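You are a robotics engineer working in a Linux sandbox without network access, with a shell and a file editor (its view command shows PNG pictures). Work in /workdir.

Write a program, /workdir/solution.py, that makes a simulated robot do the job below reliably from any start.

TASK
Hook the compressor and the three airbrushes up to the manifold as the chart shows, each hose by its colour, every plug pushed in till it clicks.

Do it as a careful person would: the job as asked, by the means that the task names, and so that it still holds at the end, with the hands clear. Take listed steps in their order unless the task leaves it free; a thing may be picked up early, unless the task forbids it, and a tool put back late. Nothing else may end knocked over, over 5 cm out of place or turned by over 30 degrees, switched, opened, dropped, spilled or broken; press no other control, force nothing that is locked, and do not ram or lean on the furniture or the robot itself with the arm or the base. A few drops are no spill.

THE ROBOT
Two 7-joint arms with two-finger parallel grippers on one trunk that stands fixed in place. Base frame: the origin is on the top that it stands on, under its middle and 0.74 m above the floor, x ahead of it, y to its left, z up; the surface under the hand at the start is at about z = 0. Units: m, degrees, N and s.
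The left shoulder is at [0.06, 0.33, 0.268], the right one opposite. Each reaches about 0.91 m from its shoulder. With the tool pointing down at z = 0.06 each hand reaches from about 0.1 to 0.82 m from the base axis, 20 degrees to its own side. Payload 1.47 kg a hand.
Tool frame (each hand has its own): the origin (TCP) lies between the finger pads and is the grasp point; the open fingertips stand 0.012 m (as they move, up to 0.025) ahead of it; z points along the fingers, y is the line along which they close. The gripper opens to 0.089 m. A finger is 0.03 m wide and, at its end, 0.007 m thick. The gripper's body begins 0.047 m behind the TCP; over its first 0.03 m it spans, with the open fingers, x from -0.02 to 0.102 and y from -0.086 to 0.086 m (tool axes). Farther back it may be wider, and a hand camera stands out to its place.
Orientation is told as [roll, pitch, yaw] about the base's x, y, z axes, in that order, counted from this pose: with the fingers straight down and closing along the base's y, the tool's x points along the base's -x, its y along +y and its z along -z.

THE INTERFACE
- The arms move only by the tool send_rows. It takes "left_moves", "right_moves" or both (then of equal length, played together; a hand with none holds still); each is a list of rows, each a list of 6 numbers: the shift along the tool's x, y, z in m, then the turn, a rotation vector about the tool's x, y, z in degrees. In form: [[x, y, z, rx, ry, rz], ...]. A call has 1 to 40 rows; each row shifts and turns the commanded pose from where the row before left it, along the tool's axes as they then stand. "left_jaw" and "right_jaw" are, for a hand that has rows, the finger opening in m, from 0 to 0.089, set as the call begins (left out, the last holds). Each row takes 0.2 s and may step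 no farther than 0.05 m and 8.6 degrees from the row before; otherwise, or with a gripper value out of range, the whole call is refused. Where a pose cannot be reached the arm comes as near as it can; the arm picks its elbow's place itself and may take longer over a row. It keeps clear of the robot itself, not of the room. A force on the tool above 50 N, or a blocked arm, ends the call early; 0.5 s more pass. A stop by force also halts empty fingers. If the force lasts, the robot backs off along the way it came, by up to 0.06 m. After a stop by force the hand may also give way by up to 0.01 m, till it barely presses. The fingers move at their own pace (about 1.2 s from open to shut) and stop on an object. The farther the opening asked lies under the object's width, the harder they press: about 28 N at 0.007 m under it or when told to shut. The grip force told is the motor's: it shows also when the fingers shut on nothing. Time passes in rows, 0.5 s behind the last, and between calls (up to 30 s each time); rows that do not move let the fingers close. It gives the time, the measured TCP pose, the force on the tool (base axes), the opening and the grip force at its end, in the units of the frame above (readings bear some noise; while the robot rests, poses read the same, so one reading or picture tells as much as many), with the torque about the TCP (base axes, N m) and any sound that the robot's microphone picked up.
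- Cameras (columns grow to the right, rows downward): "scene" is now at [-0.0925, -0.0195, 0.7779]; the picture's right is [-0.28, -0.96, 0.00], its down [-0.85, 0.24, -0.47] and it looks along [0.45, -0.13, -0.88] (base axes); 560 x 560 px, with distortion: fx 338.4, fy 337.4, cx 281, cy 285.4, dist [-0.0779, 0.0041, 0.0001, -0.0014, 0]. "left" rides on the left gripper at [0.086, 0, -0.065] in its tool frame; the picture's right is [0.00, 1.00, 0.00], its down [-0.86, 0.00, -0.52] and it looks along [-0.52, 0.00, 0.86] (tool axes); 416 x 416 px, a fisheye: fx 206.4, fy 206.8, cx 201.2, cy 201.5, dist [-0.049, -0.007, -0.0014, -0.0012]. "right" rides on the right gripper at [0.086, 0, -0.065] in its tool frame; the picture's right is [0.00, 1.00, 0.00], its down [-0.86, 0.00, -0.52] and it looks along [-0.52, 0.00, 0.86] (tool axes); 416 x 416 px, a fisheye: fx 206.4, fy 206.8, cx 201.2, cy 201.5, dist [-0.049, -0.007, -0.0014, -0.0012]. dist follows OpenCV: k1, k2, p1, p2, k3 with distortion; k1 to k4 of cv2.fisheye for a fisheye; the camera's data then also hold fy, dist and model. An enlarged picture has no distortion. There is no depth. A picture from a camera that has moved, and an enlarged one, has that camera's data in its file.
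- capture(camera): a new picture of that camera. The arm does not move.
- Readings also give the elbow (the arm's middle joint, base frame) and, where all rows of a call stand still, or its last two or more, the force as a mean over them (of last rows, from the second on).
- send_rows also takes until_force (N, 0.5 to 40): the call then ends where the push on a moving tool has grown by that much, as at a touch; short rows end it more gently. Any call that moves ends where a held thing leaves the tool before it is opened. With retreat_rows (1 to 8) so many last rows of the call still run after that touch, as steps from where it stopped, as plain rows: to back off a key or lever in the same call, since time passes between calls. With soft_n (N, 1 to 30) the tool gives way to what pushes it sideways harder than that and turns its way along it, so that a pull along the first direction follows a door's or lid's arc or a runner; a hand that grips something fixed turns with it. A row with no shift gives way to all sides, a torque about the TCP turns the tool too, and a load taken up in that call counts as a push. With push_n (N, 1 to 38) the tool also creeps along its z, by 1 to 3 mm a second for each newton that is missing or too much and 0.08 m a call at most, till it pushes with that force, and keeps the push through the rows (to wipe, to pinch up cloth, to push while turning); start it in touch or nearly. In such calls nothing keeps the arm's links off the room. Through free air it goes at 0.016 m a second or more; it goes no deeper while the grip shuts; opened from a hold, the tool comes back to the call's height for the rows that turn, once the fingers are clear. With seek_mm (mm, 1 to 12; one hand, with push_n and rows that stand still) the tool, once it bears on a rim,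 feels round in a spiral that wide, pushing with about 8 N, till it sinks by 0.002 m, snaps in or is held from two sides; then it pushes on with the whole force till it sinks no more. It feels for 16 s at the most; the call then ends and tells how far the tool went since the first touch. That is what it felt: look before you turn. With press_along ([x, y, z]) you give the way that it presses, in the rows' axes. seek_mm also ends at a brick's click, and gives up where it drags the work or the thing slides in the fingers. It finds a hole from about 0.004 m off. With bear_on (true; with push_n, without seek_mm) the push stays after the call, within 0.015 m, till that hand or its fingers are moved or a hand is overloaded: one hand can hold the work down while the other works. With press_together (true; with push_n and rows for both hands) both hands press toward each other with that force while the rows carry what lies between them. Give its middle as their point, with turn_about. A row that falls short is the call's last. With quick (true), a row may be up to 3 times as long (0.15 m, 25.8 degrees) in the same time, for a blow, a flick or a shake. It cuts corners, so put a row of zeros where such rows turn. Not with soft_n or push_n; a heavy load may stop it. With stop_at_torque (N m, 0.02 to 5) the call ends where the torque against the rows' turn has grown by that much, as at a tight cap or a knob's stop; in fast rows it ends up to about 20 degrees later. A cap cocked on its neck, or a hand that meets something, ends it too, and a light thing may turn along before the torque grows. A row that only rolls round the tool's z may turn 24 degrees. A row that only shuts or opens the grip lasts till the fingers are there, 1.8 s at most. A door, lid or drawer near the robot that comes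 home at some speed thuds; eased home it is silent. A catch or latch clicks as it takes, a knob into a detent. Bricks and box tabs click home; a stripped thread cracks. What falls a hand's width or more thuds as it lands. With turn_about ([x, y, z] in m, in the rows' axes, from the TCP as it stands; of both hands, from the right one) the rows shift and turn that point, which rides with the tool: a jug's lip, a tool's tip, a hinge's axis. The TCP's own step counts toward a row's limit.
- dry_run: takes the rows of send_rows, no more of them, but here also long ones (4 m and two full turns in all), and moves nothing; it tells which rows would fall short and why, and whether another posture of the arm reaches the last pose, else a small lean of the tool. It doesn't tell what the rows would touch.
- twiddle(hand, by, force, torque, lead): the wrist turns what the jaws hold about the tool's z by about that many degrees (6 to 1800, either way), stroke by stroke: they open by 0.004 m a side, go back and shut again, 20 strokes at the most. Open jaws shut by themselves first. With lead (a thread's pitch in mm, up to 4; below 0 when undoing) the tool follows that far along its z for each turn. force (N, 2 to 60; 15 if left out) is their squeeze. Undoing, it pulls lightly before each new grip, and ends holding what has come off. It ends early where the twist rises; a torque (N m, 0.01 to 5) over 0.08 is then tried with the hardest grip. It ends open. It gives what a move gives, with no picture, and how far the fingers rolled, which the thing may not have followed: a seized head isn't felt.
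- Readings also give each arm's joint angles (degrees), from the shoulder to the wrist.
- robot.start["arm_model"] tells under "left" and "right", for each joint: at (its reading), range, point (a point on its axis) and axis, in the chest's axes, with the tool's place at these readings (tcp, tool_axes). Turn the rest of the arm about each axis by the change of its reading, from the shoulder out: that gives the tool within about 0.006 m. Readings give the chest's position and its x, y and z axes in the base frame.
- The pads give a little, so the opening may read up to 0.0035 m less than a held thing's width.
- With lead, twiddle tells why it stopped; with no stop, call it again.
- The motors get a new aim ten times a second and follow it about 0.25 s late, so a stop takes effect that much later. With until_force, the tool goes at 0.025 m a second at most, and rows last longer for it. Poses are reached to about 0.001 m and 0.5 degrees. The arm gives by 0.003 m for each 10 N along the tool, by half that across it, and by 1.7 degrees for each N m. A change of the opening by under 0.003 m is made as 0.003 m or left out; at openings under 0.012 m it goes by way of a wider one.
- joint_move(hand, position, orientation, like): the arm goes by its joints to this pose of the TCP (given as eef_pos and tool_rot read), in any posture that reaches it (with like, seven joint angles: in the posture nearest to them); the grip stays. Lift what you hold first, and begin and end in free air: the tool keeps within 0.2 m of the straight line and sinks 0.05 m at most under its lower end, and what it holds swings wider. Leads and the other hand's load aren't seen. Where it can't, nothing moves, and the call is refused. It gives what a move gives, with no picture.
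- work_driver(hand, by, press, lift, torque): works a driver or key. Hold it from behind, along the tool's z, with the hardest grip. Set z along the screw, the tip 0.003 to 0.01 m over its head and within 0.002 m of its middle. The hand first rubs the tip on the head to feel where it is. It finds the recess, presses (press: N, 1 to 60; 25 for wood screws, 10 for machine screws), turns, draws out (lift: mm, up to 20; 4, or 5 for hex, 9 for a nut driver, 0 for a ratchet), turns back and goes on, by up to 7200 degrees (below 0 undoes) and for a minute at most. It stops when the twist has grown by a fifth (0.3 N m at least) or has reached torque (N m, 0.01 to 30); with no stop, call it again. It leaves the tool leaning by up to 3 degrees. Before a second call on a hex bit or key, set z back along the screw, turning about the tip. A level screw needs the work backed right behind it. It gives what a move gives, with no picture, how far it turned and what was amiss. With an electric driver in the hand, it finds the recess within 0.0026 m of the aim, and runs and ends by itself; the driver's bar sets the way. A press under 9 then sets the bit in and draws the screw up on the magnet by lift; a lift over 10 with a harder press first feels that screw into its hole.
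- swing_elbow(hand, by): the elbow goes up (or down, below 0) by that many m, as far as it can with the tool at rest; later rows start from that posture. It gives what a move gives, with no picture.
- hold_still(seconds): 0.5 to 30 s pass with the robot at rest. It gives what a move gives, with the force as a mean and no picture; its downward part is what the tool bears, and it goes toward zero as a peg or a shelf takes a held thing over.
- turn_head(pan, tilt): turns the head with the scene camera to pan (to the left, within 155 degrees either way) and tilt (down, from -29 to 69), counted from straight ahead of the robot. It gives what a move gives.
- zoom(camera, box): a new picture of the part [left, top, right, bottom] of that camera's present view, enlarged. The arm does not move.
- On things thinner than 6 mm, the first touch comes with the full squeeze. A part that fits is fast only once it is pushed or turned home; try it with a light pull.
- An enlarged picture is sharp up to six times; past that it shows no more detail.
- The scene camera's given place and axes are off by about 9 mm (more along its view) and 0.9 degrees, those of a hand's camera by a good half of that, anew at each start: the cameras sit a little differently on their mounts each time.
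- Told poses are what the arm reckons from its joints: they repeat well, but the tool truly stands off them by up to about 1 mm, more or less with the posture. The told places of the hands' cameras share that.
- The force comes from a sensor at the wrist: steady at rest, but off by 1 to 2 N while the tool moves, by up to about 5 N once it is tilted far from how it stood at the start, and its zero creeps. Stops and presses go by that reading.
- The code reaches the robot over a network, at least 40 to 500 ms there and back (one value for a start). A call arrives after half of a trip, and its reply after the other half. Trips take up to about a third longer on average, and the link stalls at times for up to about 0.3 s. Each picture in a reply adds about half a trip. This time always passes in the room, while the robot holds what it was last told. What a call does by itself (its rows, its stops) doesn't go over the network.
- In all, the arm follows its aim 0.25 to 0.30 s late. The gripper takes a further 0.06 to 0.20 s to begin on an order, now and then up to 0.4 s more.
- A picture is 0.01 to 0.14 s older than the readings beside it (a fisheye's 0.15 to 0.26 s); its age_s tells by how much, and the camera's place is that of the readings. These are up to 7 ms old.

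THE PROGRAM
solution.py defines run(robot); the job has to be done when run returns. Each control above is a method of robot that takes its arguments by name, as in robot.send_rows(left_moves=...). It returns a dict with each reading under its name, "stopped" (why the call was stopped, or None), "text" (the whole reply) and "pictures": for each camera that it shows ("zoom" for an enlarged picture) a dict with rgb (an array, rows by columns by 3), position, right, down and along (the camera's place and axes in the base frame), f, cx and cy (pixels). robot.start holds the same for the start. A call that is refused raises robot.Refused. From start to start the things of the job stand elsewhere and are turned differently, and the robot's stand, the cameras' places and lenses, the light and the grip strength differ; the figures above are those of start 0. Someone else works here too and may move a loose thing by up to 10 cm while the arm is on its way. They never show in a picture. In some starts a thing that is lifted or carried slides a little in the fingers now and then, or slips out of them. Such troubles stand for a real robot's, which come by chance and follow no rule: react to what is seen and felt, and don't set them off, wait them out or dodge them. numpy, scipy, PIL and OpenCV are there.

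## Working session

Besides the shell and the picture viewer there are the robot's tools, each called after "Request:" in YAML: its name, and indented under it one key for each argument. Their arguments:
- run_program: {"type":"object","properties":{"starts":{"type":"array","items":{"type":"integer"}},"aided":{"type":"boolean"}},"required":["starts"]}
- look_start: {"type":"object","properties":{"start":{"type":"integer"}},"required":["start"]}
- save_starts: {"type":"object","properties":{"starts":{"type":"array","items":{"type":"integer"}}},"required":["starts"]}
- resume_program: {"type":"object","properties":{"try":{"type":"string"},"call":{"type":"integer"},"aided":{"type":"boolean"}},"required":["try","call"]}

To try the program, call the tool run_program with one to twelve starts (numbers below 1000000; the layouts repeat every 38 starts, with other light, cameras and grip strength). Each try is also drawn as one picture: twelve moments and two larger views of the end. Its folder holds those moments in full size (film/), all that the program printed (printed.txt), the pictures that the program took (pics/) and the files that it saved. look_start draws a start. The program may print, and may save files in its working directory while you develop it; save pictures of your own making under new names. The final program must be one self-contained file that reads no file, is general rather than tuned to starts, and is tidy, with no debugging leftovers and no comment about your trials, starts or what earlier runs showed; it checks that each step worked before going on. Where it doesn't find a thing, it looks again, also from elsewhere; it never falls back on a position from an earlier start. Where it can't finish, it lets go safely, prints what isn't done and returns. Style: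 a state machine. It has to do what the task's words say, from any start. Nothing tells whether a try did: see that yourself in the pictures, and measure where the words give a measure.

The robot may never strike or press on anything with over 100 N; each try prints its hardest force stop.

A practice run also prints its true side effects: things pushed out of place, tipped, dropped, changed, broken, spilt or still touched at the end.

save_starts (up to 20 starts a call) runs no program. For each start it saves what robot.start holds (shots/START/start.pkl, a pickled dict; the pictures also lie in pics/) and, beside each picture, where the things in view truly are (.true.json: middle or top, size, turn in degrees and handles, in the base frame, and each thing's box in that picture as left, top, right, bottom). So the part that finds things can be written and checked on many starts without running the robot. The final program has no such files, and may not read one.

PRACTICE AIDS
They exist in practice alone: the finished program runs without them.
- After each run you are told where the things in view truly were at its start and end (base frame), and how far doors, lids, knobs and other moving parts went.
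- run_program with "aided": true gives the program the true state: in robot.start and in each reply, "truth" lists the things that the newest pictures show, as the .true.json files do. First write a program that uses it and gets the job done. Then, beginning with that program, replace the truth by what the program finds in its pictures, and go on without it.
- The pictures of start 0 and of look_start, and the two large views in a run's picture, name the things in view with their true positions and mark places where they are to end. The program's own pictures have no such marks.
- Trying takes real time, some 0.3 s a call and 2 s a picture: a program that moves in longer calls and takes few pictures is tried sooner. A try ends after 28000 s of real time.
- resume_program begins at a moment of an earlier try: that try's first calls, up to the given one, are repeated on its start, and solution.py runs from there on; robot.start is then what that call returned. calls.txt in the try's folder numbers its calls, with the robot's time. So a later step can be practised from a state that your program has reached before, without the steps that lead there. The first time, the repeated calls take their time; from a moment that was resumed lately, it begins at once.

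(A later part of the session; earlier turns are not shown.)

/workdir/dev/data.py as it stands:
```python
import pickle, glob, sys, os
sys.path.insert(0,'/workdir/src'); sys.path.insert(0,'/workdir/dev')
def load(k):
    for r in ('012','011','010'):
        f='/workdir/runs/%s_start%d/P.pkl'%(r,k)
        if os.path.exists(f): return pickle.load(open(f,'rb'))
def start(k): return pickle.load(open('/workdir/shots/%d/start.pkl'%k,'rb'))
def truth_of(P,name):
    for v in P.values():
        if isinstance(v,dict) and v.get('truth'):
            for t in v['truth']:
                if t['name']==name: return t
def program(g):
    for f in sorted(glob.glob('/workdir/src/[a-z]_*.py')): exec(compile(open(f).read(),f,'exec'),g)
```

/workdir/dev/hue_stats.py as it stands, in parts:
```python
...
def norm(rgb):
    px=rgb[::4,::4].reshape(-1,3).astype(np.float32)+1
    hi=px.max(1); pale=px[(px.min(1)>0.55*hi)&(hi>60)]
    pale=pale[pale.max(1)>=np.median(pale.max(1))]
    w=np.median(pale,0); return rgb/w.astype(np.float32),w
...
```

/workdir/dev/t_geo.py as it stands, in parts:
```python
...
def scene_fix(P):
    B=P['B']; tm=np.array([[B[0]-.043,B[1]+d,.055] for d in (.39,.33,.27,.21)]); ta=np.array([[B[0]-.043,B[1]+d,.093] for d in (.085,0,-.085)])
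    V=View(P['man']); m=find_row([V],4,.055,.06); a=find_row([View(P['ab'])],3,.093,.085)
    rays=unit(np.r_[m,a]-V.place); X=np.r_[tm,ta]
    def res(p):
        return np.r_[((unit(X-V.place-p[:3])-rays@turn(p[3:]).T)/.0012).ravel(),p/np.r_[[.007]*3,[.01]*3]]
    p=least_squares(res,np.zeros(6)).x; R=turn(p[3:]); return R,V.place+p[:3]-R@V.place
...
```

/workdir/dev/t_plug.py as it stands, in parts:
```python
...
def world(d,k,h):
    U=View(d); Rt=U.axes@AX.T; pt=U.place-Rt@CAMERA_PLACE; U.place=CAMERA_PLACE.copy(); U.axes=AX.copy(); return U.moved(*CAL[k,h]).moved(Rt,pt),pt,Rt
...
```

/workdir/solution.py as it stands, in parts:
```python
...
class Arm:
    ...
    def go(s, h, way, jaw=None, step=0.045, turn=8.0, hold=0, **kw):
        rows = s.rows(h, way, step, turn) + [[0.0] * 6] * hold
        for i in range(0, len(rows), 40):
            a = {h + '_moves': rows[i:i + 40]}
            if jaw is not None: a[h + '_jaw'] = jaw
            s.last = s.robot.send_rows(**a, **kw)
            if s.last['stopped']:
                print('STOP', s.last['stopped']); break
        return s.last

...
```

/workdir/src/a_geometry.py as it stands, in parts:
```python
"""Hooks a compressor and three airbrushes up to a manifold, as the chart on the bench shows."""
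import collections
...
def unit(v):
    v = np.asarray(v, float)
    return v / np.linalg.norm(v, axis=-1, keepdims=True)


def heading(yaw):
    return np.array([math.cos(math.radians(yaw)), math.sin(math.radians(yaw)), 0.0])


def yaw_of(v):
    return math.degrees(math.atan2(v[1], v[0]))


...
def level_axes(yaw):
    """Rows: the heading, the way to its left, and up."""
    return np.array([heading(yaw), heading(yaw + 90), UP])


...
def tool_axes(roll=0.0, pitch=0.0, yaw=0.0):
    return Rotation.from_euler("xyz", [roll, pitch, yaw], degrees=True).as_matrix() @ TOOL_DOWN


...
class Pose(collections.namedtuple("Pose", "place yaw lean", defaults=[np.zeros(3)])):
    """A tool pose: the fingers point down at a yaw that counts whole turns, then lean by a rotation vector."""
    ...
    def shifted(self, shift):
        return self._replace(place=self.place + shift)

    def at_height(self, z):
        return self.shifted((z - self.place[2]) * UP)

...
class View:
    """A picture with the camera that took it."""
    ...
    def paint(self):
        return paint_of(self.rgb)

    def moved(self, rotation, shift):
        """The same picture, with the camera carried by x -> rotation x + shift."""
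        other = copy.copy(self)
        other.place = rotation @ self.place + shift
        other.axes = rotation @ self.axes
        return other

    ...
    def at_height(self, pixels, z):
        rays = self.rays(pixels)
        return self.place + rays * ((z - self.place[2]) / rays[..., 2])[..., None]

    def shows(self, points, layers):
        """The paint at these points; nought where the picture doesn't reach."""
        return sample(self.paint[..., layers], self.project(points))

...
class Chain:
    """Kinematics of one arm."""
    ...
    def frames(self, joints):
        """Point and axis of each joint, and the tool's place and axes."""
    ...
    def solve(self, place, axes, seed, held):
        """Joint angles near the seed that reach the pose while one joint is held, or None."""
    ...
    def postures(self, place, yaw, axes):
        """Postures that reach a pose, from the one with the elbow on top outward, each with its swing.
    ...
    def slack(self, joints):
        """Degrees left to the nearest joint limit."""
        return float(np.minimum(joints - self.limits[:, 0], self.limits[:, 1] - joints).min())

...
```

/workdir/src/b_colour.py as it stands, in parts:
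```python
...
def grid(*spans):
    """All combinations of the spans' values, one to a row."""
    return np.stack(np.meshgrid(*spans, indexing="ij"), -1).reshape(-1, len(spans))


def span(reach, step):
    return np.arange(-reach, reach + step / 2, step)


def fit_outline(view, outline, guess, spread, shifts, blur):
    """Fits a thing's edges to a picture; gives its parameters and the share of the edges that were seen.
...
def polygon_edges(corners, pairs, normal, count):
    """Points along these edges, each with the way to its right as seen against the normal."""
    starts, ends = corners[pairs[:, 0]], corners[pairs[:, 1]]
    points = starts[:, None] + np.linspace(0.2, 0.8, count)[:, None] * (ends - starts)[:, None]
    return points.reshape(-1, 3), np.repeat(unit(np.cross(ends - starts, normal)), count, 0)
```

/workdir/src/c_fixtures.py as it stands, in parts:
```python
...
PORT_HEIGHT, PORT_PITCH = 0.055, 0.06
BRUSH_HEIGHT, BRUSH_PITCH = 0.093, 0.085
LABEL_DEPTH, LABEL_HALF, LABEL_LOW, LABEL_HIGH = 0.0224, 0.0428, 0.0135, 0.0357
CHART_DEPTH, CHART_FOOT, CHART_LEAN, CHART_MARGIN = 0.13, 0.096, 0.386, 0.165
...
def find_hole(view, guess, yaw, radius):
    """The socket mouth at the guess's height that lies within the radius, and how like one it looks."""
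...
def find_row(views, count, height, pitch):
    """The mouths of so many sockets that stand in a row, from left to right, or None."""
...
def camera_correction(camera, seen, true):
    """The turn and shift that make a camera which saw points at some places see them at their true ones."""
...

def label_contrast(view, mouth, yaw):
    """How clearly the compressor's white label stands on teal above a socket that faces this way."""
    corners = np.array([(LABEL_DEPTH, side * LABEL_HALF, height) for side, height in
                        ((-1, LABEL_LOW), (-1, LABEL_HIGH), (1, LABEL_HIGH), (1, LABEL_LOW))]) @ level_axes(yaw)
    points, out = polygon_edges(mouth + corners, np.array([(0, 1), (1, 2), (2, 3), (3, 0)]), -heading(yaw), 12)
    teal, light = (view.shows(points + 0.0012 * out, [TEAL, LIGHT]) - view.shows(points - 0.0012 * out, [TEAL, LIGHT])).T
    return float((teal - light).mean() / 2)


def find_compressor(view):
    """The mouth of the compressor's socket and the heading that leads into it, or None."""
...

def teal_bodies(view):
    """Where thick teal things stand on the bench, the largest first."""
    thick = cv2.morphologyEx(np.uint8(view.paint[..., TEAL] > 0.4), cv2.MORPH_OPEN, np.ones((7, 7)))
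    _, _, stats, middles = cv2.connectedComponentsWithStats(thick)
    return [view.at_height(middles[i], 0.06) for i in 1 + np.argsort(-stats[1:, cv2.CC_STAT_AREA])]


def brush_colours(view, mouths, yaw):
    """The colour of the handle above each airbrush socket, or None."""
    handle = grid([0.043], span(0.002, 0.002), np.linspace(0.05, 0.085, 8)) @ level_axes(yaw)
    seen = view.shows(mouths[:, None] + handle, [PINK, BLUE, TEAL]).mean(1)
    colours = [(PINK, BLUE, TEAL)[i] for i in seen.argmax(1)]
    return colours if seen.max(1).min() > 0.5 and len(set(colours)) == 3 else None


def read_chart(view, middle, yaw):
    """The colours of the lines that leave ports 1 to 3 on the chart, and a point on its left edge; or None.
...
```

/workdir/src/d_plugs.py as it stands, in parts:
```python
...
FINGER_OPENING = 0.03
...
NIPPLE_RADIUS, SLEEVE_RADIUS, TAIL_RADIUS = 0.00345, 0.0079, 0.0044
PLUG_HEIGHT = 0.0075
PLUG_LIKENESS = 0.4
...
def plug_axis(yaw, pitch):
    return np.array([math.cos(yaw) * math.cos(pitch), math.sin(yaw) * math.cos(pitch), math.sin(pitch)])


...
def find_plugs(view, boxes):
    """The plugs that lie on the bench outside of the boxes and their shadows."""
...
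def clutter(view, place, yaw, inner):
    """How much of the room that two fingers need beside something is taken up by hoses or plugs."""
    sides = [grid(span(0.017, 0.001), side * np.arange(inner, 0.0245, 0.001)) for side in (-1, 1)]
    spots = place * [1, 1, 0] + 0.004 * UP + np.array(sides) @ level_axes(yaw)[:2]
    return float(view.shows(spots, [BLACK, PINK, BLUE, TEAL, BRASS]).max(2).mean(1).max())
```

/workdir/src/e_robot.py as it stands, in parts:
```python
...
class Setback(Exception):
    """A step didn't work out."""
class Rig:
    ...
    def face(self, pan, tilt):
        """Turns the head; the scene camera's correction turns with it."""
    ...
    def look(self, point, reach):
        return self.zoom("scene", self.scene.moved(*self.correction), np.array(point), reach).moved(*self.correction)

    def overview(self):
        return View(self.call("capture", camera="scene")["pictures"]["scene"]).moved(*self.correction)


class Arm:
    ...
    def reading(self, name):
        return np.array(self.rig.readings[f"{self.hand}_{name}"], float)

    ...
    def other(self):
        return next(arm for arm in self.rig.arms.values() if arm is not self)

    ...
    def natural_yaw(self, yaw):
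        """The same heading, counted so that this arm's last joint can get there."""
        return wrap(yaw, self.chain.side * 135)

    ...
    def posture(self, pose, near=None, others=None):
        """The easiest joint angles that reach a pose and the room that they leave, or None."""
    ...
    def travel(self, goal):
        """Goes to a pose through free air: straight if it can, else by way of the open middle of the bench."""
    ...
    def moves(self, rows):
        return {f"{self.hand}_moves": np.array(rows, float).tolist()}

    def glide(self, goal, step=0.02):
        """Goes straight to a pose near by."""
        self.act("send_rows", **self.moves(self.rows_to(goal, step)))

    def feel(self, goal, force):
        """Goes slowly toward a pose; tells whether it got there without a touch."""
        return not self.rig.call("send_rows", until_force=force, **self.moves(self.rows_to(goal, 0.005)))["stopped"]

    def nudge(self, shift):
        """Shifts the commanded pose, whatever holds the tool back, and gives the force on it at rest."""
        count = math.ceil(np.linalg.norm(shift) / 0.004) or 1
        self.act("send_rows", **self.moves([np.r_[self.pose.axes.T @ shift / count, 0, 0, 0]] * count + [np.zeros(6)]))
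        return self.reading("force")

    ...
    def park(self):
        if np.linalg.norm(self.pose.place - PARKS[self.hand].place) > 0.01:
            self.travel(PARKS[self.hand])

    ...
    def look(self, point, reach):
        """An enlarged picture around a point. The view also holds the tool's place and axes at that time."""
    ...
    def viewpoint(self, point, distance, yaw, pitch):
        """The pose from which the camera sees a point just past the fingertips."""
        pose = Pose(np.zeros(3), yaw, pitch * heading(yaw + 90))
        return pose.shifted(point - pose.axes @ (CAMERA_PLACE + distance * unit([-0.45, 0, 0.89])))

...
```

```bash
cd /workdir && cat > src/f_bench.py <<'EOF'


# ---------------------------------------------------------------- the bench

class Socket:
    """A socket, the colour of the hose that belongs in it and the hand that serves it best."""

    def __init__(self, name, mouth, yaw, colour, hand):
        self.name, self.mouth, self.yaw, self.colour, self.hand = name, mouth, yaw, colour, hand
        self.seated = False

    @property
    def way(self):
        return heading(self.yaw)

    def box(self):
        height = self.mouth[2]
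        return Box(self.mouth, self.yaw, (-0.035 * self.seated, 0.03), (-0.011, 0.011), (height - 0.011, height + 0.011))


class Bench:
    """The sockets in the order in which they get their plugs, and what stands around them."""

    def __init__(self, ports, brushes, port_colours, handle_colours, chart_edge):
        self.yaw = yaw_of(ports[0] - brushes[-1]) - 90
        self.manifold, self.holder, self.chart_edge = ports.mean(0), brushes.mean(0), chart_edge
        self.outlet = None
        self.fixed = [Socket("manifold IN", ports[0], self.yaw, BLACK, "right")]
        self.fixed += [Socket(f"port {i}", ports[i], self.yaw, port_colours[i - 1], "left") for i in (3, 2, 1)]
        self.fixed += [Socket(f"{NAMES[colour]} airbrush", mouth, self.yaw, colour, "right")
                       for mouth, colour in zip(brushes, handle_colours)]

    @property
    def sockets(self):
        return [self.outlet] * (self.outlet is not None) + self.fixed

    def mate(self, socket):
        return next(other for other in self.sockets if other.colour == socket.colour and other is not socket)

    def holds(self, points):
        """Which points lie over the bench's top."""
        across = (points - self.holder) @ heading(self.yaw + 90)
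        return (across > -0.42) & (across < 0.86)

    def boxes(self, without=()):
        left = (self.chart_edge - self.manifold) @ heading(self.yaw + 90)
        boxes = [Box(self.manifold, self.yaw, (0.025, 0.07), (-0.125, 0.125), (0, 0.11)),
                 Box(self.manifold, self.yaw, (0.025, 0.07), (-0.155, 0.155), (0, 0.01)),
                 Box(self.manifold, self.yaw, (0.105, 0.3), (left - 0.42, left), (0, 0.2)),
                 Box(self.manifold, self.yaw, (0.145, 0.3), (left - 0.42, left), (0, 0.38)),
                 Box(self.holder, self.yaw, (0.022, 0.086), (-0.12, 0.12), (0, 0.195)),
                 Box(self.holder, self.yaw, (0.022, 0.065), (-0.145, 0.145), (0, 0.015)),
                 Box(self.holder, self.yaw, (0.34, 2), (-2, 2), (0, 2)),
                 Box(self.holder, self.yaw, (-2, 2), (0.94, 2), (0, 2))]
        if self.outlet:
            boxes.append(Box(self.outlet.mouth, self.outlet.yaw, (0.125, 0.18), (-0.03, 0.03), (0, 0.125)))
            if "compressor" not in without:
                boxes.append(Box(self.outlet.mouth, self.outlet.yaw, (0.022, 0.19), (-0.06, 0.06), (0, 0.105)))
        return boxes + [socket.box() for socket in self.sockets if socket not in without]
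EOF
cat > src/g_job.py <<'EOF'


# ---------------------------------------------------------------- the job

GRASP_HEIGHT, GRASP_BEHIND, LOOK_HEIGHT, CARRY_HEIGHT = 0.026, 0.011, 0.115, 0.125
PLUG_WIDTHS = (0.0135, 0.0163)
STANDOFF, SEAT_DEPTH = 0.03, 0.014
ENTRY_FORCE, FREE_STANDING_FORCE, LATCH_FORCE, BRACE_FORCE = 16.0, 18.0, 44.0, 24.0
HEAD_POSES = ((-8, 58), (-18, 54), (4, 62))
SETBACK_LIMIT = 30


class Job:
    """The state machine: each state is a method that returns the next one."""

    def __init__(self, robot):
        self.rig = Rig(robot)
        self.left, self.right = self.rig.arms.values()
        self.bench = None
        self.arm = self.socket = self.plug = None
        self.grip = None
        self.setbacks = 0

    def run(self):
        state = self.calibrate
        while state:
            try:
                state = state()
            except Setback as setback:
                print(f"{state.__name__}: {setback}")
                self.setbacks += 1
                state = self.recover if self.setbacks < SETBACK_LIMIT else self.give_up

    # Getting to know the bench

    def calibrate(self):
        for arm in self.left, self.right:
            arm.jaw(FINGER_OPENING)
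            for ahead, across, yaw in ((0.3, 0.25, 80), (0.27, 0.35, 50), (0.25, 0.15, 100)):
                side = arm.chain.side
                arm.travel(Pose(np.array([ahead, side * across, 0.23]), side * yaw))
                if arm.calibrate():
                    break
            else:
                raise Setback(f"the {arm.hand} camera doesn't see its fingers")
            arm.park()
        return self.survey

    def survey(self):
        rig = self.rig
        rig.face(*HEAD_POSES[self.setbacks % len(HEAD_POSES)])
        ahead = (0.45, 0.35, 0.55)[self.setbacks % 3]
        tiles = [rig.look((ahead, across, 0.07), 0.16) for across in (0.14, -0.05, -0.24, -0.43)]
        seen, true = [], []
        for arm, *row in ((self.left, 4, PORT_HEIGHT, PORT_PITCH), (self.right, 3, BRUSH_HEIGHT, BRUSH_PITCH)):
            seen.append(find_row(tiles, *row))
            if seen[-1] is None:
                raise Setback(f"no row of {row[0]} sockets in sight")
            true.append(self.measure_row(arm, seen[-1].mean(0), row))
        rotation, shift = camera_correction(tiles[0].place, np.concatenate(seen), np.concatenate(true))
        rig.correction = rotation @ rig.correction[0], rotation @ rig.correction[1] + shift
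        ports, brushes = true
        yaw = yaw_of(ports[0] - brushes[-1]) - 90
        handles = brush_colours(rig.look(brushes[1] + 0.04 * UP, 0.15), brushes, yaw)
        middle = (ports[-1] + brushes[0]) / 2
        chart = read_chart(rig.look(middle + 0.17 * heading(yaw) + 0.13 * UP, 0.33), middle, yaw)
        if handles is None or chart is None:
            raise Setback("the airbrushes' colours or the chart can't be made out")
        self.bench = Bench(ports, brushes, chart[0], handles, chart[1])
        rig.boxes = self.bench.boxes()
        return self.choose

    def measure_row(self, arm, middle, row):
        for yaw, pitch in ((15, -20), (30, -30), (5, -12)):
            arm.travel(arm.viewpoint(middle, 0.23, arm.chain.side * yaw, pitch))
            mouths = find_row([arm.look(middle, 0.14)], *row)
            if mouths is not None:
                arm.park()
                return mouths
        raise Setback(f"the {arm.hand} camera doesn't find the row of {row[0]} sockets")

    def locate_compressor(self):
        for body in teal_bodies(self.rig.overview())[:3]:
            found = find_compressor(self.rig.look(body - [0.05, 0, 0], 0.14))
            if found:
                self.bench.outlet = self.bench.outlet or Socket("compressor", *found, BLACK, "left")
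                self.bench.outlet.mouth, self.bench.outlet.yaw = found
                self.rig.boxes = self.bench.boxes()
                return
        raise Setback("the compressor isn't in sight")

    # Choosing and taking a plug

    def choose(self):
        self.left.park()
        self.right.park()
        if not (self.bench.outlet and self.bench.outlet.seated):
            self.locate_compressor()
        waiting = [socket for socket in self.bench.sockets if not socket.seated]
        if not waiting:
            return None
        views = [self.rig.look((0.3, across, 0), 0.22) for across in (0.2, -0.15, -0.5)]
        views.append(self.right.look(np.array([0.24, -0.52, 0]), 0.17))
        plugs = self.loose_plugs(views)
        for socket in waiting:
            plug = self.plug_for(socket, plugs)
            arm = self.rig.arms[socket.hand]
            if plug is None:
                print("  no plug for", socket.name)
                continue
            grasp = self.grasp_of(arm, plug)
            mess, found = clutter(plug.view, grasp.place, plug.yaw, 0.0115), arm.posture(grasp)
            print("  %s: plug %s yaw %.0f clutter %.2f room %s" % (socket.name, plug.place[:2].round(3), grasp.yaw, mess, found and round(found[1], 3)))
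            if mess < 0.1 and found:
                self.arm, self.socket, self.plug = arm, socket, plug
                return self.pick
        return self.give_up

    def loose_plugs(self, views):
        plugs = []
        found = [plug for view in views for plug in find_plugs(view, self.rig.boxes) if self.bench.holds(plug.place)]
        for plug in sorted(found, key=lambda plug: -plug.likeness):
            if all(np.linalg.norm(plug.place - other.place) > 0.03 for other in plugs if other.colour == plug.colour):
                plugs.append(plug)
        return plugs

    def plug_for(self, socket, plugs):
        """The loose plug that belongs in a socket: of two, the one on its side."""
        mate = self.bench.mate(socket)
        own = [plug for plug in plugs if plug.colour == socket.colour][:2 - mate.seated]
        side = unit(socket.mouth - mate.mouth)
        if len(own) == 2:
            return max(own, key=lambda plug: plug.place @ side)
        return next((plug for plug in own if mate.seated or heading(plug.yaw) @ side > 0), None)

    @staticmethod
    def grasp_of(arm, plug):
        return Pose(plug.place - GRASP_BEHIND * heading(plug.yaw), arm.natural_yaw(plug.yaw)).at_height(GRASP_HEIGHT)

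    def pick(self):
        arm = self.arm
        arm.travel(self.grasp_of(arm, self.plug).at_height(LOOK_HEIGHT))
        view = arm.look(self.plug.place, 0.07)
        near = [plug for plug in find_plugs(view, self.rig.boxes)
                if plug.colour == self.plug.colour and np.linalg.norm(plug.place - self.plug.place) < 0.04]
        if not near:
            raise Setback(f"the {NAMES[self.plug.colour]} plug isn't where it lay")
        self.plug = max(near, key=lambda plug: plug.likeness)
        grasp = self.grasp_of(arm, self.plug)
        mess = clutter(view, grasp.place, grasp.yaw, 0.0105)
        if mess > 0.1:
            raise Setback("there is no room for the fingers %.2f" % mess)
        arm.glide(grasp.at_height(0.06))
        if not arm.feel(grasp, 8):
            print("  touched at", arm.pose.place)
        arm.jaw(0)
        print("  picked", arm.pose.place, arm.opening, "clutter %.2f" % mess)
        if not PLUG_WIDTHS[0] < arm.opening < PLUG_WIDTHS[1]:
            raise Setback(f"the fingers closed to {arm.opening} m")
        self.grip = grasp.axes.T @ (self.plug.place - grasp.at_height(arm.pose.place[2]).place)
        return self.carry

    # Plugging in

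    def pose_for(self, depth, offset=0.0):
        """The tool's pose that puts the held plug's tip so deep into the socket."""
        pose = Pose(self.socket.mouth + offset + (depth - TRUE_TIP) * self.socket.way, self.socket.yaw)
        return pose.shifted(-pose.axes @ self.grip)

    def check_hold(self):
        if self.arm.opening < PLUG_WIDTHS[0] - 0.002:
            raise Setback("the plug has slipped out of the fingers")

    def carry(self):
        arm = self.arm
        front = self.pose_for(-STANDOFF)
        arm.glide(arm.pose.at_height(0.07))
        self.check_hold()
        arm.travel(arm.pose.at_height(CARRY_HEIGHT))
        arm.travel(self.pose_for(-2 * STANDOFF).at_height(max(CARRY_HEIGHT, front.place[2] + 0.03)))
        self.check_hold()
        arm.travel(front)
        return self.aim

    def aim(self):
        arm, socket = self.arm, self.socket
        self.rest = arm.nudge(np.zeros(3))
        self.check_hold()
        view = arm.look(socket.mouth - 0.04 * socket.way, 0.045)
        place, axes = view.tool
        guess = np.r_[place + axes @ self.grip, math.radians(socket.yaw), 0]
        shifts = grid(span(0.012, 0.001), span(0.002, 0.001), [0.0]) @ level_axes(socket.yaw)
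        outline = functools.partial(plug_outline, view, socket.colour, held=True)
        fitted, share = fit_outline(view, outline, guess, [0.005, 0.005, 0.0002, 0.05, 0.03], shifts, 0.0012)
        free, share2 = fit_outline(view, outline, fitted, [0.01, 0.01, 0.01, 0.1, 0.1], np.zeros((1, 3)), 0.0012)
        mouth, likeness = find_hole(view, socket.mouth, socket.yaw, 0.008)
        print("  fit", ((fitted - guess)[:3] * 1000).round(1), np.degrees(fitted - guess)[3:].round(1), "%.2f" % share, "free", ((free - guess)[:3] * 1000).round(1), np.degrees(free - guess)[3:].round(1), "%.2f" % share2,
              "hole", ((mouth - socket.mouth) * 1000).round(1)[:2], "%.2f" % likeness, "F", self.rest)
        if likeness < HOLE_LIKENESS:
            raise Setback("the socket isn't where it was")
        socket.mouth = mouth
        self.grip = axes.T @ (fitted[:3] + TRUE_TIP * (plug_axis(*fitted[3:]) - socket.way) - place)
        arm.nudge(self.pose_for(-0.012).place - place)
        return self.insert

    def depth(self):
        return (self.arm.pose.place - self.pose_for(0).place) @ self.socket.way

    def press(self, limit):
        """Pushes the plug along the socket, easing sideways loads, till it snaps or the force is reached."""
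        way = self.socket.way
        force = self.arm.reading("force") - self.rest
        for _ in range(14):
            missing = limit + force @ way
            if "snap" in self.rig.heard or missing < 1.5 or self.depth() > SEAT_DEPTH + 0.005:
                break
            across = force - (force @ way) * way
            ease = 0.6 * across if self.depth() > 0.002 else 0
            force = self.arm.nudge((min(missing, 10) * way + ease) / ARM_STIFFNESS) - self.rest
            print("    push %.1f" % (self.depth() * 1000), force.round(0), self.rig.heard)
        return "snap" in self.rig.heard

    def relax(self):
        for _ in range(4):
            force = self.arm.reading("force") - self.rest
            if np.linalg.norm(force) > 4:
                self.arm.nudge(0.75 * force / ARM_STIFFNESS)

    def insert(self):
        arm, socket = self.arm, self.socket
        self.rig.heard.clear()
        ring = [0.0035 * (math.cos(a) * UP + math.sin(a) * heading(socket.yaw + 90)) for a in np.arange(6) * math.pi / 3]
        for offset in [0.0] + ring:
            arm.nudge(self.pose_for(-0.004, offset).place - arm.pose.place)
            arm.nudge(self.pose_for(0.002, offset).place - arm.pose.place)
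            if self.press(ENTRY_FORCE) or self.depth() > 0.005:
                break
            print("  blocked")
            self.relax()
            arm.nudge(-0.004 * socket.way)
        else:
            raise Setback("the plug doesn't find the hole")
        loose = socket is self.bench.outlet
        if self.press(FREE_STANDING_FORCE if loose else LATCH_FORCE):
            return self.release
        if loose:
            return self.brace
        raise Setback("the plug doesn't click")

    def let_go(self):
        self.relax()
        self.arm.jaw(FINGER_OPENING)
        self.arm.glide(self.arm.pose.shifted(-0.01 * self.socket.way + 0.06 * UP))

    def brace(self):
        """The right hand takes the half-seated plug over, and the left holds the compressor down."""
        socket = self.socket
        self.relax()
        middle = self.arm.pose.place + self.arm.pose.axes @ self.grip
        self.let_go()
        self.left.park()
        self.arm = self.right
        self.rig.boxes = self.bench.boxes(without=[socket])
        for roll, pitch in ((15, -10), (15, -20), (8, -20), (0, -20), (15, 0), (0, 0)):
            pose = Pose(middle - GRASP_BEHIND * socket.way, socket.yaw, np.array([roll, pitch, 0]) @ level_axes(socket.yaw))
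            pose = pose.shifted(-0.016 * pose.axes[:, 2])
            found = self.right.posture(pose)
            if found and self.right.chain.slack(found[0]) > 10:
                break
        else:
            raise Setback("the right hand can't reach the compressor")
        print("  regrip", roll, pitch, found[0].round(0), found[1])
        self.right.travel(pose.shifted(-0.06 * pose.axes[:, 2]))
        self.right.glide(pose.shifted(-0.03 * pose.axes[:, 2]))
        self.rest = self.right.nudge(np.zeros(3))
        if not self.right.feel(pose, 8):
            raise Setback("touched")
        self.right.jaw(0)
        print("  regripped", self.right.opening, self.right.reading("force") - self.rest)
        self.check_hold()
        self.relax()
        self.grip = tool_axes(yaw=socket.yaw).T @ (middle - pose.place)
        self.rig.boxes = self.bench.boxes(without=[socket, "compressor"])
        choices = []
        for along, toward, spin in itertools.product((0.06, 0.085), (-90, -120), (135, 180, 225)):
            top = Pose((socket.mouth + np.array([along, 0.035, 0.05]) @ level_axes(socket.yaw)), toward + spin, 30 * heading(toward - 90))
            top = top.shifted(-0.025 * top.axes[:, 2])
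            found = self.left.posture(top)
            if found and self.left.chain.slack(found[0]) > 8 and self.left.posture(top.shifted(0.04 * UP)):
                choices.append((found[1], top))
        if not choices:
            raise Setback("the left hand can't reach the compressor's top")
        room, top = max(choices, key=lambda choice: choice[0])
        print("  hold", top, room)
        self.left.jaw(0)
        self.left.travel(top.shifted(0.04 * UP))
        if self.left.feel(top.shifted(-0.015 * UP), 5):
            raise Setback("no top")
        print("  touch", self.left.pose.place - top.place, self.left.reading("force"))
        self.left.act("send_rows", push_n=BRACE_FORCE, bear_on=True, press_along=(top.axes.T @ -UP).tolist(), **self.left.moves([np.zeros(6)] * 6))
        print("  pressed", self.left.pose.place - top.place, self.left.reading("force"))
        snapped = self.press(LATCH_FORCE)
        self.relax()
        print("  pressed", self.left.pose.place - top.place, self.left.reading("force"))
        self.left.glide(top.shifted(0.04 * UP))
        self.left.jaw(FINGER_OPENING)
        self.left.park()
        if not snapped:
            raise Setback("the plug doesn't click")
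        return self.release

    def release(self):
        self.socket.seated = True
        self.rig.boxes = self.bench.boxes()
        self.let_go()
        print(f"{self.socket.name}: {NAMES[self.socket.colour]} plug clicked in")
        return self.choose

    # Trouble

    def recover(self):
        for arm in self.left, self.right:
            arm.jaw(FINGER_OPENING)
            if arm.pose.place[2] < 0.15:
                arm.glide(arm.pose.at_height(0.16))
        return self.give_up

    def give_up(self):
        print("Not done:", [socket.name for socket in self.bench.sockets if not socket.seated] if self.bench else "all")


def run(robot):
    Job(robot).run()
EOF
sed -i 's/^PLUG_HEIGHT = 0.0075/TRUE_TIP, PLUG_HEIGHT = 0.025, 0.0075/' src/d_plugs.py
cat > dev/debug.py <<'EOF'


_call = Rig.call
def _logged(self, control, **a):
    r = _call(self, control, **a)
    if r.get('truth') is not None: self.truth = r['truth']
    if r.get('stopped') or 'heard' in r['text']:
        print('   [%s %.0f] %s %s' % (control, r['clock'], r.get('stopped') or '', [l for l in r['text'].splitlines() if 'heard' in l]))
    return r
Rig.call = _logged
EOF
cat > build.sh <<'EOF'
#!/bin/bash
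cd /workdir; cat src/[a-z]_*.py "$@" > solution.py; python3 -m py_compile solution.py
EOF
chmod +x build.sh; ./build.sh dev/debug.py
```

```text
(no output)
```

Request:
run_program:
  starts: [0]
  aided: true

```text
start 0: the program ran to its end; ended at 282 s after 240 calls; force stops 0; side effects: none; picture: runs/014_start0/film.png
truly, at the start (base frame, m): black airbrush hose middle [0.306, -0.003, 0.006]; black hose plug middle [0.404, 0.192, 0.007], turned -17.0 degrees; black hose plug middle [0.151, -0.157, 0.008], turned -64.0 degrees; pink airbrush hose middle [0.333, -0.123, 0.004]; pink hose plug middle [0.299, 0.171, 0.007], turned 7.0 degrees; pink hose plug middle [0.369, -0.417, 0.007], turned 2.0 degrees; blue airbrush hose middle [0.327, -0.283, 0.005]; blue hose plug middle [0.395, 0.005, 0.007], turned -9.0 degrees; blue hose plug middle [0.291, -0.575, 0.007], turned 6.0 degrees; teal airbrush hose middle [0.202, -0.104, 0.003]; teal hose plug middle [0.185, 0.239, 0.007], turned 3.0 degrees; teal hose plug middle [0.219, -0.447, 0.007], turned 3.0 degrees; pink airbrush middle [0.468, -0.27, 0.103], turned -90.0 degrees; blue airbrush middle [0.468, -0.355, 0.103], turned -90.0 degrees; hook-up chart middle [0.608, -0.23, 0.188], turned -93.0 degrees; teal airbrush middle [0.468, -0.44, 0.103], turned -90.0 degrees
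truly, at the end (base frame, m): black airbrush hose middle [0.342, 0.008, 0.031]; black hose plug middle [0.515, 0.13, 0.055], turned -88.0 degrees; black hose plug middle [0.174, -0.127, 0.009], turned -85.0 degrees; pink airbrush hose middle [0.305, -0.178, 0.038]; pink hose plug middle [0.414, -0.085, 0.055], turned -89.0 degrees; pink hose plug middle [0.414, -0.27, 0.093], turned -88.0 degrees; blue airbrush hose middle [0.286, -0.213, 0.039]; blue hose plug middle [0.414, -0.145, 0.055], turned -91.0 degrees; blue hose plug middle [0.414, -0.355, 0.093], turned 92.0 degrees; teal airbrush hose middle [0.202, -0.104, 0.003]; teal hose plug middle [0.185, 0.24, 0.007], turned 3.0 degrees; teal hose plug middle [0.219, -0.447, 0.007], turned 3.0 degrees; teal airbrush middle [0.468, -0.44, 0.103], turned -90.0 degrees; blue airbrush middle [0.468, -0.355, 0.103], turned -90.0 degrees; pink airbrush middle [0.468, -0.27, 0.103], turned -90.0 degrees; hook-up chart middle [0.608, -0.23, 0.188], turned -93.0 degrees
-0.1] [0.5 1.1] 0.87 free [-0.8  0.  -1.2] [0.5 1.8] 0.87 hole [-2.4 -0.6] 0.77 F [ 0.4  0.3 -0.3]
    push 4.6 [-7.  2.  3.] []
    push 8.8 [-7. -0.  0.] []
    push 9.9 [-18.   5.   6.] []
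    push 11.1 [-24.   2.   5.] []
   [send_rows 147]  ['heard: snap']
    push 15.5 [-25.   0.   1.] ['snap']
port 2: pink plug clicked in
  manifold IN: plug [ 0.176 -0.13 ] yaw -147 clutter 0.17 room 0.113
  port 3: plug [0.397 0.007] yaw 79 clutter 0.02 room None
  port 1: plug [0.188 0.238] yaw 92 clutter 0.00 room None
  pink airbrush: plug [ 0.349 -0.459] yaw -90 clutter 0.01 room 0.022
  picked [ 0.3472 -0.4493  0.0261] 0.0148 clutter 0.02
  fit [-1.4 -0.  -0. ] [-0.3  2. ] 0.83 free [-1.2 -0.1 -0.2] [-0.3  2.2] 0.83 hole [-2.2  0.2] 0.76 F [-0.3 -0.3 -0.2]
    push 3.7 [-10.  -2.   5.] []
    push 9.1 [-6. -0. -0.] []
    push 10.8 [-17.  -2.   6.] []
    push 12.5 [-27.   0.   7.] []
   [send_rows 184]  ['heard: snap']
    push 16.7 [-27.  -0.   2.] ['snap']
pink airbrush: pink plug clicked in
  manifold IN: plug [ 0.175 -0.13 ] yaw -146 clutter 0.17 room 0.114
  port 3: plug [ 0.393 -0.   ] yaw 59 clutter 0.00 room None
  port 1: plug [0.188 0.238] yaw 92 clutter 0.00 room None
  blue airbrush: plug [ 0.294 -0.573] yaw -86 clutter 0.00 room 0.119
  picked [ 0.2917 -0.5648  0.0262] 0.0148 clutter 0.03
  fit [-0.9 -0.2 -0.1] [-0.2  3.5] 0.83 free [-0.5 -0.1 -0.4] [-0.3  3.8] 0.83 hole [-2.2 -0.6] 0.77 F [-0.3 -0.1  0. ]
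    push 6.2 [-7. -2.  1.] []
    push 9.6 [-11.  -1.   4.] []
    push 10.6 [-15.  -1.   2.] []
    push 12.3 [-29.  -2.   9.] []
   [send_rows 224]  ['heard: snap']
    push 16.8 [-26.   1.  -0.] ['snap']
blue airbrush: blue plug clicked in
  manifold IN: plug [ 0.177 -0.127] yaw -152 clutter 0.17 room 0.107
  port 3: plug [ 0.381 -0.002] yaw 60 clutter 0.00 room 0.001
  picked [ 0.3754 -0.0096  0.0259] 0.0148 clutter 0.00
  fit [-4.7 -0.5 -0.1] [-1.  -0.4] 0.73 free [-3.4 -0.5 -1.3] [-1.   0.2] 0.77 hole [-3. -1.] 0.74 F [0.2 0.5 0.3]
    push 5.8 [-6.  2.  2.] []
    push 9.3 [-9.  2.  3.] []
    push 9.7 [-15.   4.   4.] []
    push 10.3 [-20.   2.   2.] []
    push 10.7 [-29.   5.   4.] []
   [send_rows 267]  ['heard: snap']
    push 16.5 [-28.   0.  -1.] ['snap']
port 3: blue plug clicked in
  manifold IN: plug [ 0.178 -0.127] yaw -157 clutter 0.16 room 0.103
  port 1: plug [0.188 0.239] yaw 92 clutter 0.00 room None
  teal airbrush: plug [ 0.222 -0.448] yaw -84 clutter 0.01 room None
Not done: ['manifold IN', 'port 1', 'teal airbrush']
```

```bash
cd /workdir && head -n 34 runs/014_start0/printed.txt | cut -c1-220
```

```text
  compressor: plug [0.405 0.191] yaw 72 clutter 0.01 room 0.056
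  picked [0.4031 0.1838 0.0261] 0.0148 clutter 0.00
  fit [-2.8  0.  -0.1] [ 0.3 -0.6] 0.60 free [-0.2  0.1 -2.5] [0.3 1.4] 0.77 hole [-0.8  1.8] 0.77 F [ 0.   0.3 -0.7]
    push 5.0 [-6. -0.  1.] []
    push 9.3 [-11.   1.   4.] []
    push 10.2 [-15.   1.   5.] []
    push 10.4 [-16.   0.   2.] []
    push 10.7 [-16.   0.   1.] []
    push 10.9 [-19.   1.   2.] []
  regrip 0 -20 [  50.   34.    0.  100.  -27.   35. -109.] 0.010076432273554906
  regripped 0.0148 [ 0.6 -0.1  0.1]
  hold Pose(place=array([0.58434693, 0.1779009 , 0.12665064]), yaw=135, lean=array([-3.0000000e+01, -3.6739404e-15,  0.0000000e+00])) 0.041696681042262936
   [send_rows 94] stopped in row 9 (left hand): the force on the tool changed by as much as was asked; the commanded pose now lies on the row's line, as far along as the tool got []
  touch [0.00075307 0.0007991  0.00684936] [0.  0.5 0.9]
  pressed [0.00065307 0.0007991  0.00684936] [-9.9  3.2 24.3]
    push 10.4 [-11.  -6.   4.] []
    push 10.9 [-21.  -7.   5.] []
   [send_rows 99]  ['heard: snap']
    push 16.0 [-20.  -2.   1.] ['snap']
  pressed [0.00105307 0.0006991  0.00674936] [-10.    3.1  24.5]
compressor: black plug clicked in
  manifold IN: plug [ 0.175 -0.131] yaw -131 clutter 0.23 room 0.169
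  port 3: plug [0.395 0.005] yaw 80 clutter 0.08 room None
  port 2: plug [0.301 0.17 ] yaw 98 clutter 0.00 room 0.097
  picked [0.3012 0.1623 0.026 ] 0.0148 clutter 0.00
  fit [-2.  -0.  -0.1] [0.5 1.1] 0.87 free [-0.8  0.  -1.2] [0.5 1.8] 0.87 hole [-2.4 -0.6] 0.77 F [ 0.4  0.3 -0.3]
    push 4.6 [-7.  2.  3.] []
    push 8.8 [-7. -0.  0.] []
    push 9.9 [-18.   5.   6.] []
    push 11.1 [-24.   2.   5.] []
   [send_rows 147]  ['heard: snap']
    push 15.5 [-25.   0.   1.] ['snap']
port 2: pink plug clicked in
  manifold IN: plug [ 0.176 -0.13 ] yaw -147 clutter 0.17 room 0.113
```

View /workdir/runs/014_start0/film.png

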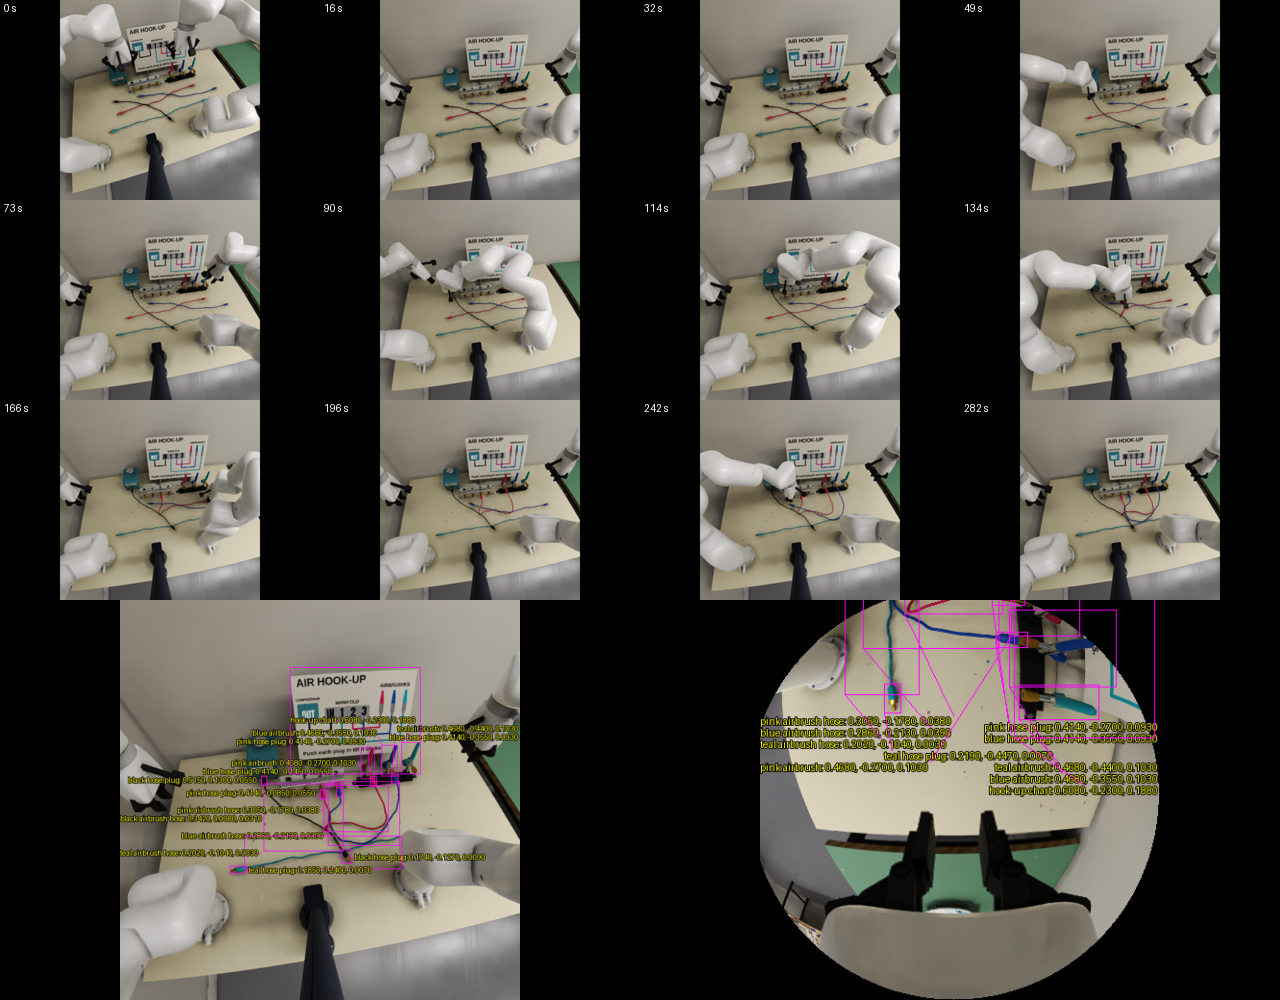

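```bash
cd /workdir && cat > dev/t_reach.py <<'EOF'
import sys; sys.path.insert(0,'dev')
from data import *; program(globals())
np.set_printoptions(precision=0,suppress=True,linewidth=200)
s=start(0); ch=Chain(s['arm_model']['left'],np.array(s['chest position']))
for z in (.026,.115):
  q=None
  for r in (.4,.3,.25,.22,.2,.18,.16,.14,.12,.1):
    p=np.array([.06+r,.33,z]); R=tool_axes(0,0,90)
    a=ch.postures(p,90,R)
    q=ch.solve(p,R,q if q is not None else a[0][1],2)
    P_,A_,_,_=ch.frames(q)
    print(z,r,len(a),a[0][1] if a else None,'cont',q,'elbow',P_[3]*1000,'wrist',P_[4]*1000)
EOF
python3 dev/t_reach.py
```

```text
0.026 0.4 11 [  0.  10.   0. 144.  -0.  26. -90.] cont [  0.  10.   0. 144.  -0.  26. -90.] elbow [165. 330. 547.] wrist [384. 330. 273.]
0.026 0.3 11 [  0.  -5.   0. 164.  -0.  21. -90.] cont [  0.  -5.   0. 164.  -0.  21. -90.] elbow [ 88. 330. 564.] wrist [284. 330. 273.]
0.026 0.25 11 [  0. -14.   0. 173.  -0.  21. -90.] cont [  0. -14.   0. 173.  -0.  21. -90.] elbow [ 40. 330. 565.] wrist [234. 330. 273.]
0.026 0.22 11 [  0. -21.   0. 179.  -0.  22. -90.] cont [  0. -21.   0. 179.  -0.  22. -90.] elbow [  2. 330. 560.] wrist [204. 330. 273.]
0.026 0.2 9 [  0. -27.   0. 183.  -0.  24. -90.] cont [  0. -27.   0. 183.  -0.  24. -90.] elbow [-28. 330. 552.] wrist [184. 330. 273.]
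0.026 0.18 9 [  0. -35.   0. 187.  -0.  28. -90.] cont [  0. -35.   0. 187.  -0.  28. -90.] elbow [-66. 330. 538.] wrist [164. 330. 273.]
0.026 0.16 9 [  0. -47.   0. 191.  -0.  35. -90.] cont [  0. -47.   0. 191.  -0.  35. -90.] elbow [-117.  330.  508.] wrist [144. 330. 273.]
0.026 0.14 7 [  0. -67.   0. 196.  -0.  50. -90.] cont [  0. -67.   0. 197.  -0.  51. -90.] elbow [-189.  330.  431.] wrist [124. 330. 273.]AttributeError: 'NoneType' object has no attribute 'radians'

The above exception was the direct cause of the following exception:

Traceback (most recent call last):
  File "/workdir/dev/t_reach.py", line 11, in <module>
    P_,A_,_,_=ch.frames(q)
              ~~~~~~~~~^^^
  File "/workdir/src/a_geometry.py", line 158, in frames
    for i, angle in enumerate(np.radians(joints) - self.zero):
                              ~~~~~~~~~~^^^^^^^^
TypeError: loop of ufunc does not support argument 0 of type NoneType which has no callable radians method
```

```bash
cd /workdir && python3 - <<'EOF'
s=open('src/c_fixtures.py').read()
a=s.index('def label_contrast'); b=s.index('def teal_bodies')
s=s[:a]+'''def label_contrast(view, middles, yaw):
    """How clearly the compressor's white label stands on teal at these places, facing this way."""
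    corners = np.array([(0, -1, -1), (0, -1, 1), (0, 1, 1), (0, 1, -1)]) * LABEL_HALF @ level_axes(yaw)
    points, out = polygon_edges(corners, np.array([(0, 1), (1, 2), (2, 3), (3, 0)]), -heading(yaw), 12)
    outside, inside = (view.shows(middles[:, None] + points + 0.0012 * way, [TEAL, LIGHT]) for way in (out, -out))
    return (outside - inside).mean(1) @ [0.5, -0.5]


def find_compressor(view):
    """The mouth of the compressor's socket and the heading that leads into it, going by its label; or None."""
    body = cv2.morphologyEx(np.uint8(view.paint[..., TEAL] > 0.3), cv2.MORPH_OPEN, np.ones((3, 3)))
    pale = (view.paint[..., LIGHT] > 0.45) & (view.paint[..., :LIGHT].max(2) < 0.2)
    within = pale & cv2.morphologyEx(body, cv2.MORPH_CLOSE, np.ones((55, 55)))
    _, _, stats, patches = cv2.connectedComponentsWithStats(cv2.morphologyEx(within, cv2.MORPH_CLOSE, np.ones((7, 7))))
    largest = 1 + np.argsort(-stats[1:, cv2.CC_STAT_AREA])[:3]
    if not len(largest):
        return None
    middles, yaw = view.at_height(patches[largest], PORT_HEIGHT + LABEL_PLACE[2]), 0.0
    for reach, step, swing in ((0.009, 0.0015, span(75, 3)), (0.003, 0.0003, span(3, 0.5))):
        middles = (middles[:, None] + grid(span(reach, step), span(reach, step), [0.0])).reshape(-1, 3)
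        contrast = np.array([label_contrast(view, middles, yaw + by) for by in swing])
        weights = np.maximum(contrast - 0.98 * contrast.max(), 1e-12)
        middles, yaw = np.average(middles, 0, weights.sum(0))[None], yaw + np.average(swing, 0, weights.sum(1))
    return (middles[0] - LABEL_PLACE @ level_axes(yaw), float(yaw)) if contrast.max() > 0.25 else None


'''+s[b:]
s=s.replace("LABEL_DEPTH, LABEL_HALF, LABEL_LOW, LABEL_HIGH = 0.0224, 0.0428, 0.0135, 0.0357","LABEL_PLACE, LABEL_HALF = np.array([0.0224, 0.0, 0.0246]), np.array([0.0, 0.0428, 0.0111])")
open('src/c_fixtures.py','w').write(s)
EOF
cat > dev/t_fix.py <<'EOF'
exec(open('dev/t_geo.py').read().split("if __name__=='__main__':\n  ims=[]\n  for k in (0,1,6,16)")[0])
for k in range(20):
    P=load(k); C=P['C']; yaw=C['yaw']+90; S=np.array(C['centre'])-.095*heading(yaw); S[2]=.055; B=P['B']
    F=scene_fix(P); t=time.time()
    r=find_compressor(View(P['comp']).moved(*F)); t1=time.time()-t
    no=find_compressor(View(P['man']).moved(*F)),find_compressor(View(P['chart']).moved(*F))
    h=find_compressor(world(P['scomp'],k,'right')[0]) if 'scomp' in P else None
    print(k,r and ((r[0]-S)[:2]*1000,round(r[1]-yaw,1)),'%.2fs'%(t1),no,h and ((h[0]-S)[:2]*1000,round(h[1]-yaw,1)))
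EOF
python3 dev/t_fix.py
```

```text
0 (array([-1. , -0.3]), -0.3) 0.20s (None, None) (array([ 1.3, 28.3]), 1.5)
1 (array([-0.3, -0.7]), 0.5) 0.21s (None, None) (array([-5.3, 26.7]), 0.6)
2 (array([ 0.2, -1.7]), 0.3) 0.21s (None, None) (array([-5.4, 14.1]), -0.6)
3 (array([ 0.1, -1.1]), 0.3) 0.21s (None, None) (array([-18.6,  24.2]), -0.3)
4 (array([ 0.1, -0.5]), 0.7) 0.21s (None, None) None
5 (array([0.3, 1.8]), 1.0) 0.20s (None, None) None
6 (array([0.6, 1.3]), -0.5) 0.21s (None, None) (array([  6.1, -23.1]), -2.4)
7 (array([ 0.7, -1.1]), -0.0) 0.20s (None, None) (array([-17.6,  26.3]), 0.4)
8 (array([0.2, 1.3]), 0.5) 0.20s (None, None) None
9 (array([ 0.5, -0.1]), -0.0) 0.20s (None, None) (array([-7.7, 28.4]), -2.2)
10 (array([0.2, 0.5]), -0.4) 0.20s (None, None) None
11 (array([ 0.4, -0.3]), -0.1) 0.21s (None, (array([0.9, 0. , 0.1]), 19.609338627604714)) (array([-6.6, 14.2]), -0.5)
12 (array([1.2, 0.3]), 0.4) 0.19s (None, None) (array([-18.9,  27.2]), 0.4)
13 (array([0.1, 0.7]), -0.3) 0.22s (None, None) (array([-8.7, 22.5]), -0.2)
14 (array([0.6, 0.9]), 0.2) 0.20s (None, None) None
15 (array([ 0.7, -1.4]), 0.4) 0.18s (None, None) None
16 (array([-0.1, -0. ]), -0.1) 0.18s (None, None) None
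17 (array([0.5, 0.3]), 0.4) 0.17s (None, None) None
18 (array([0.9, 0.8]), 0.7) 0.17s (None, None) (array([ 6.8, 13. ]), 0.2)
19 (array([1.5, 0.2]), 0.2) 0.18s (None, None) (array([-18.2,  23.5]), 0.7)
```

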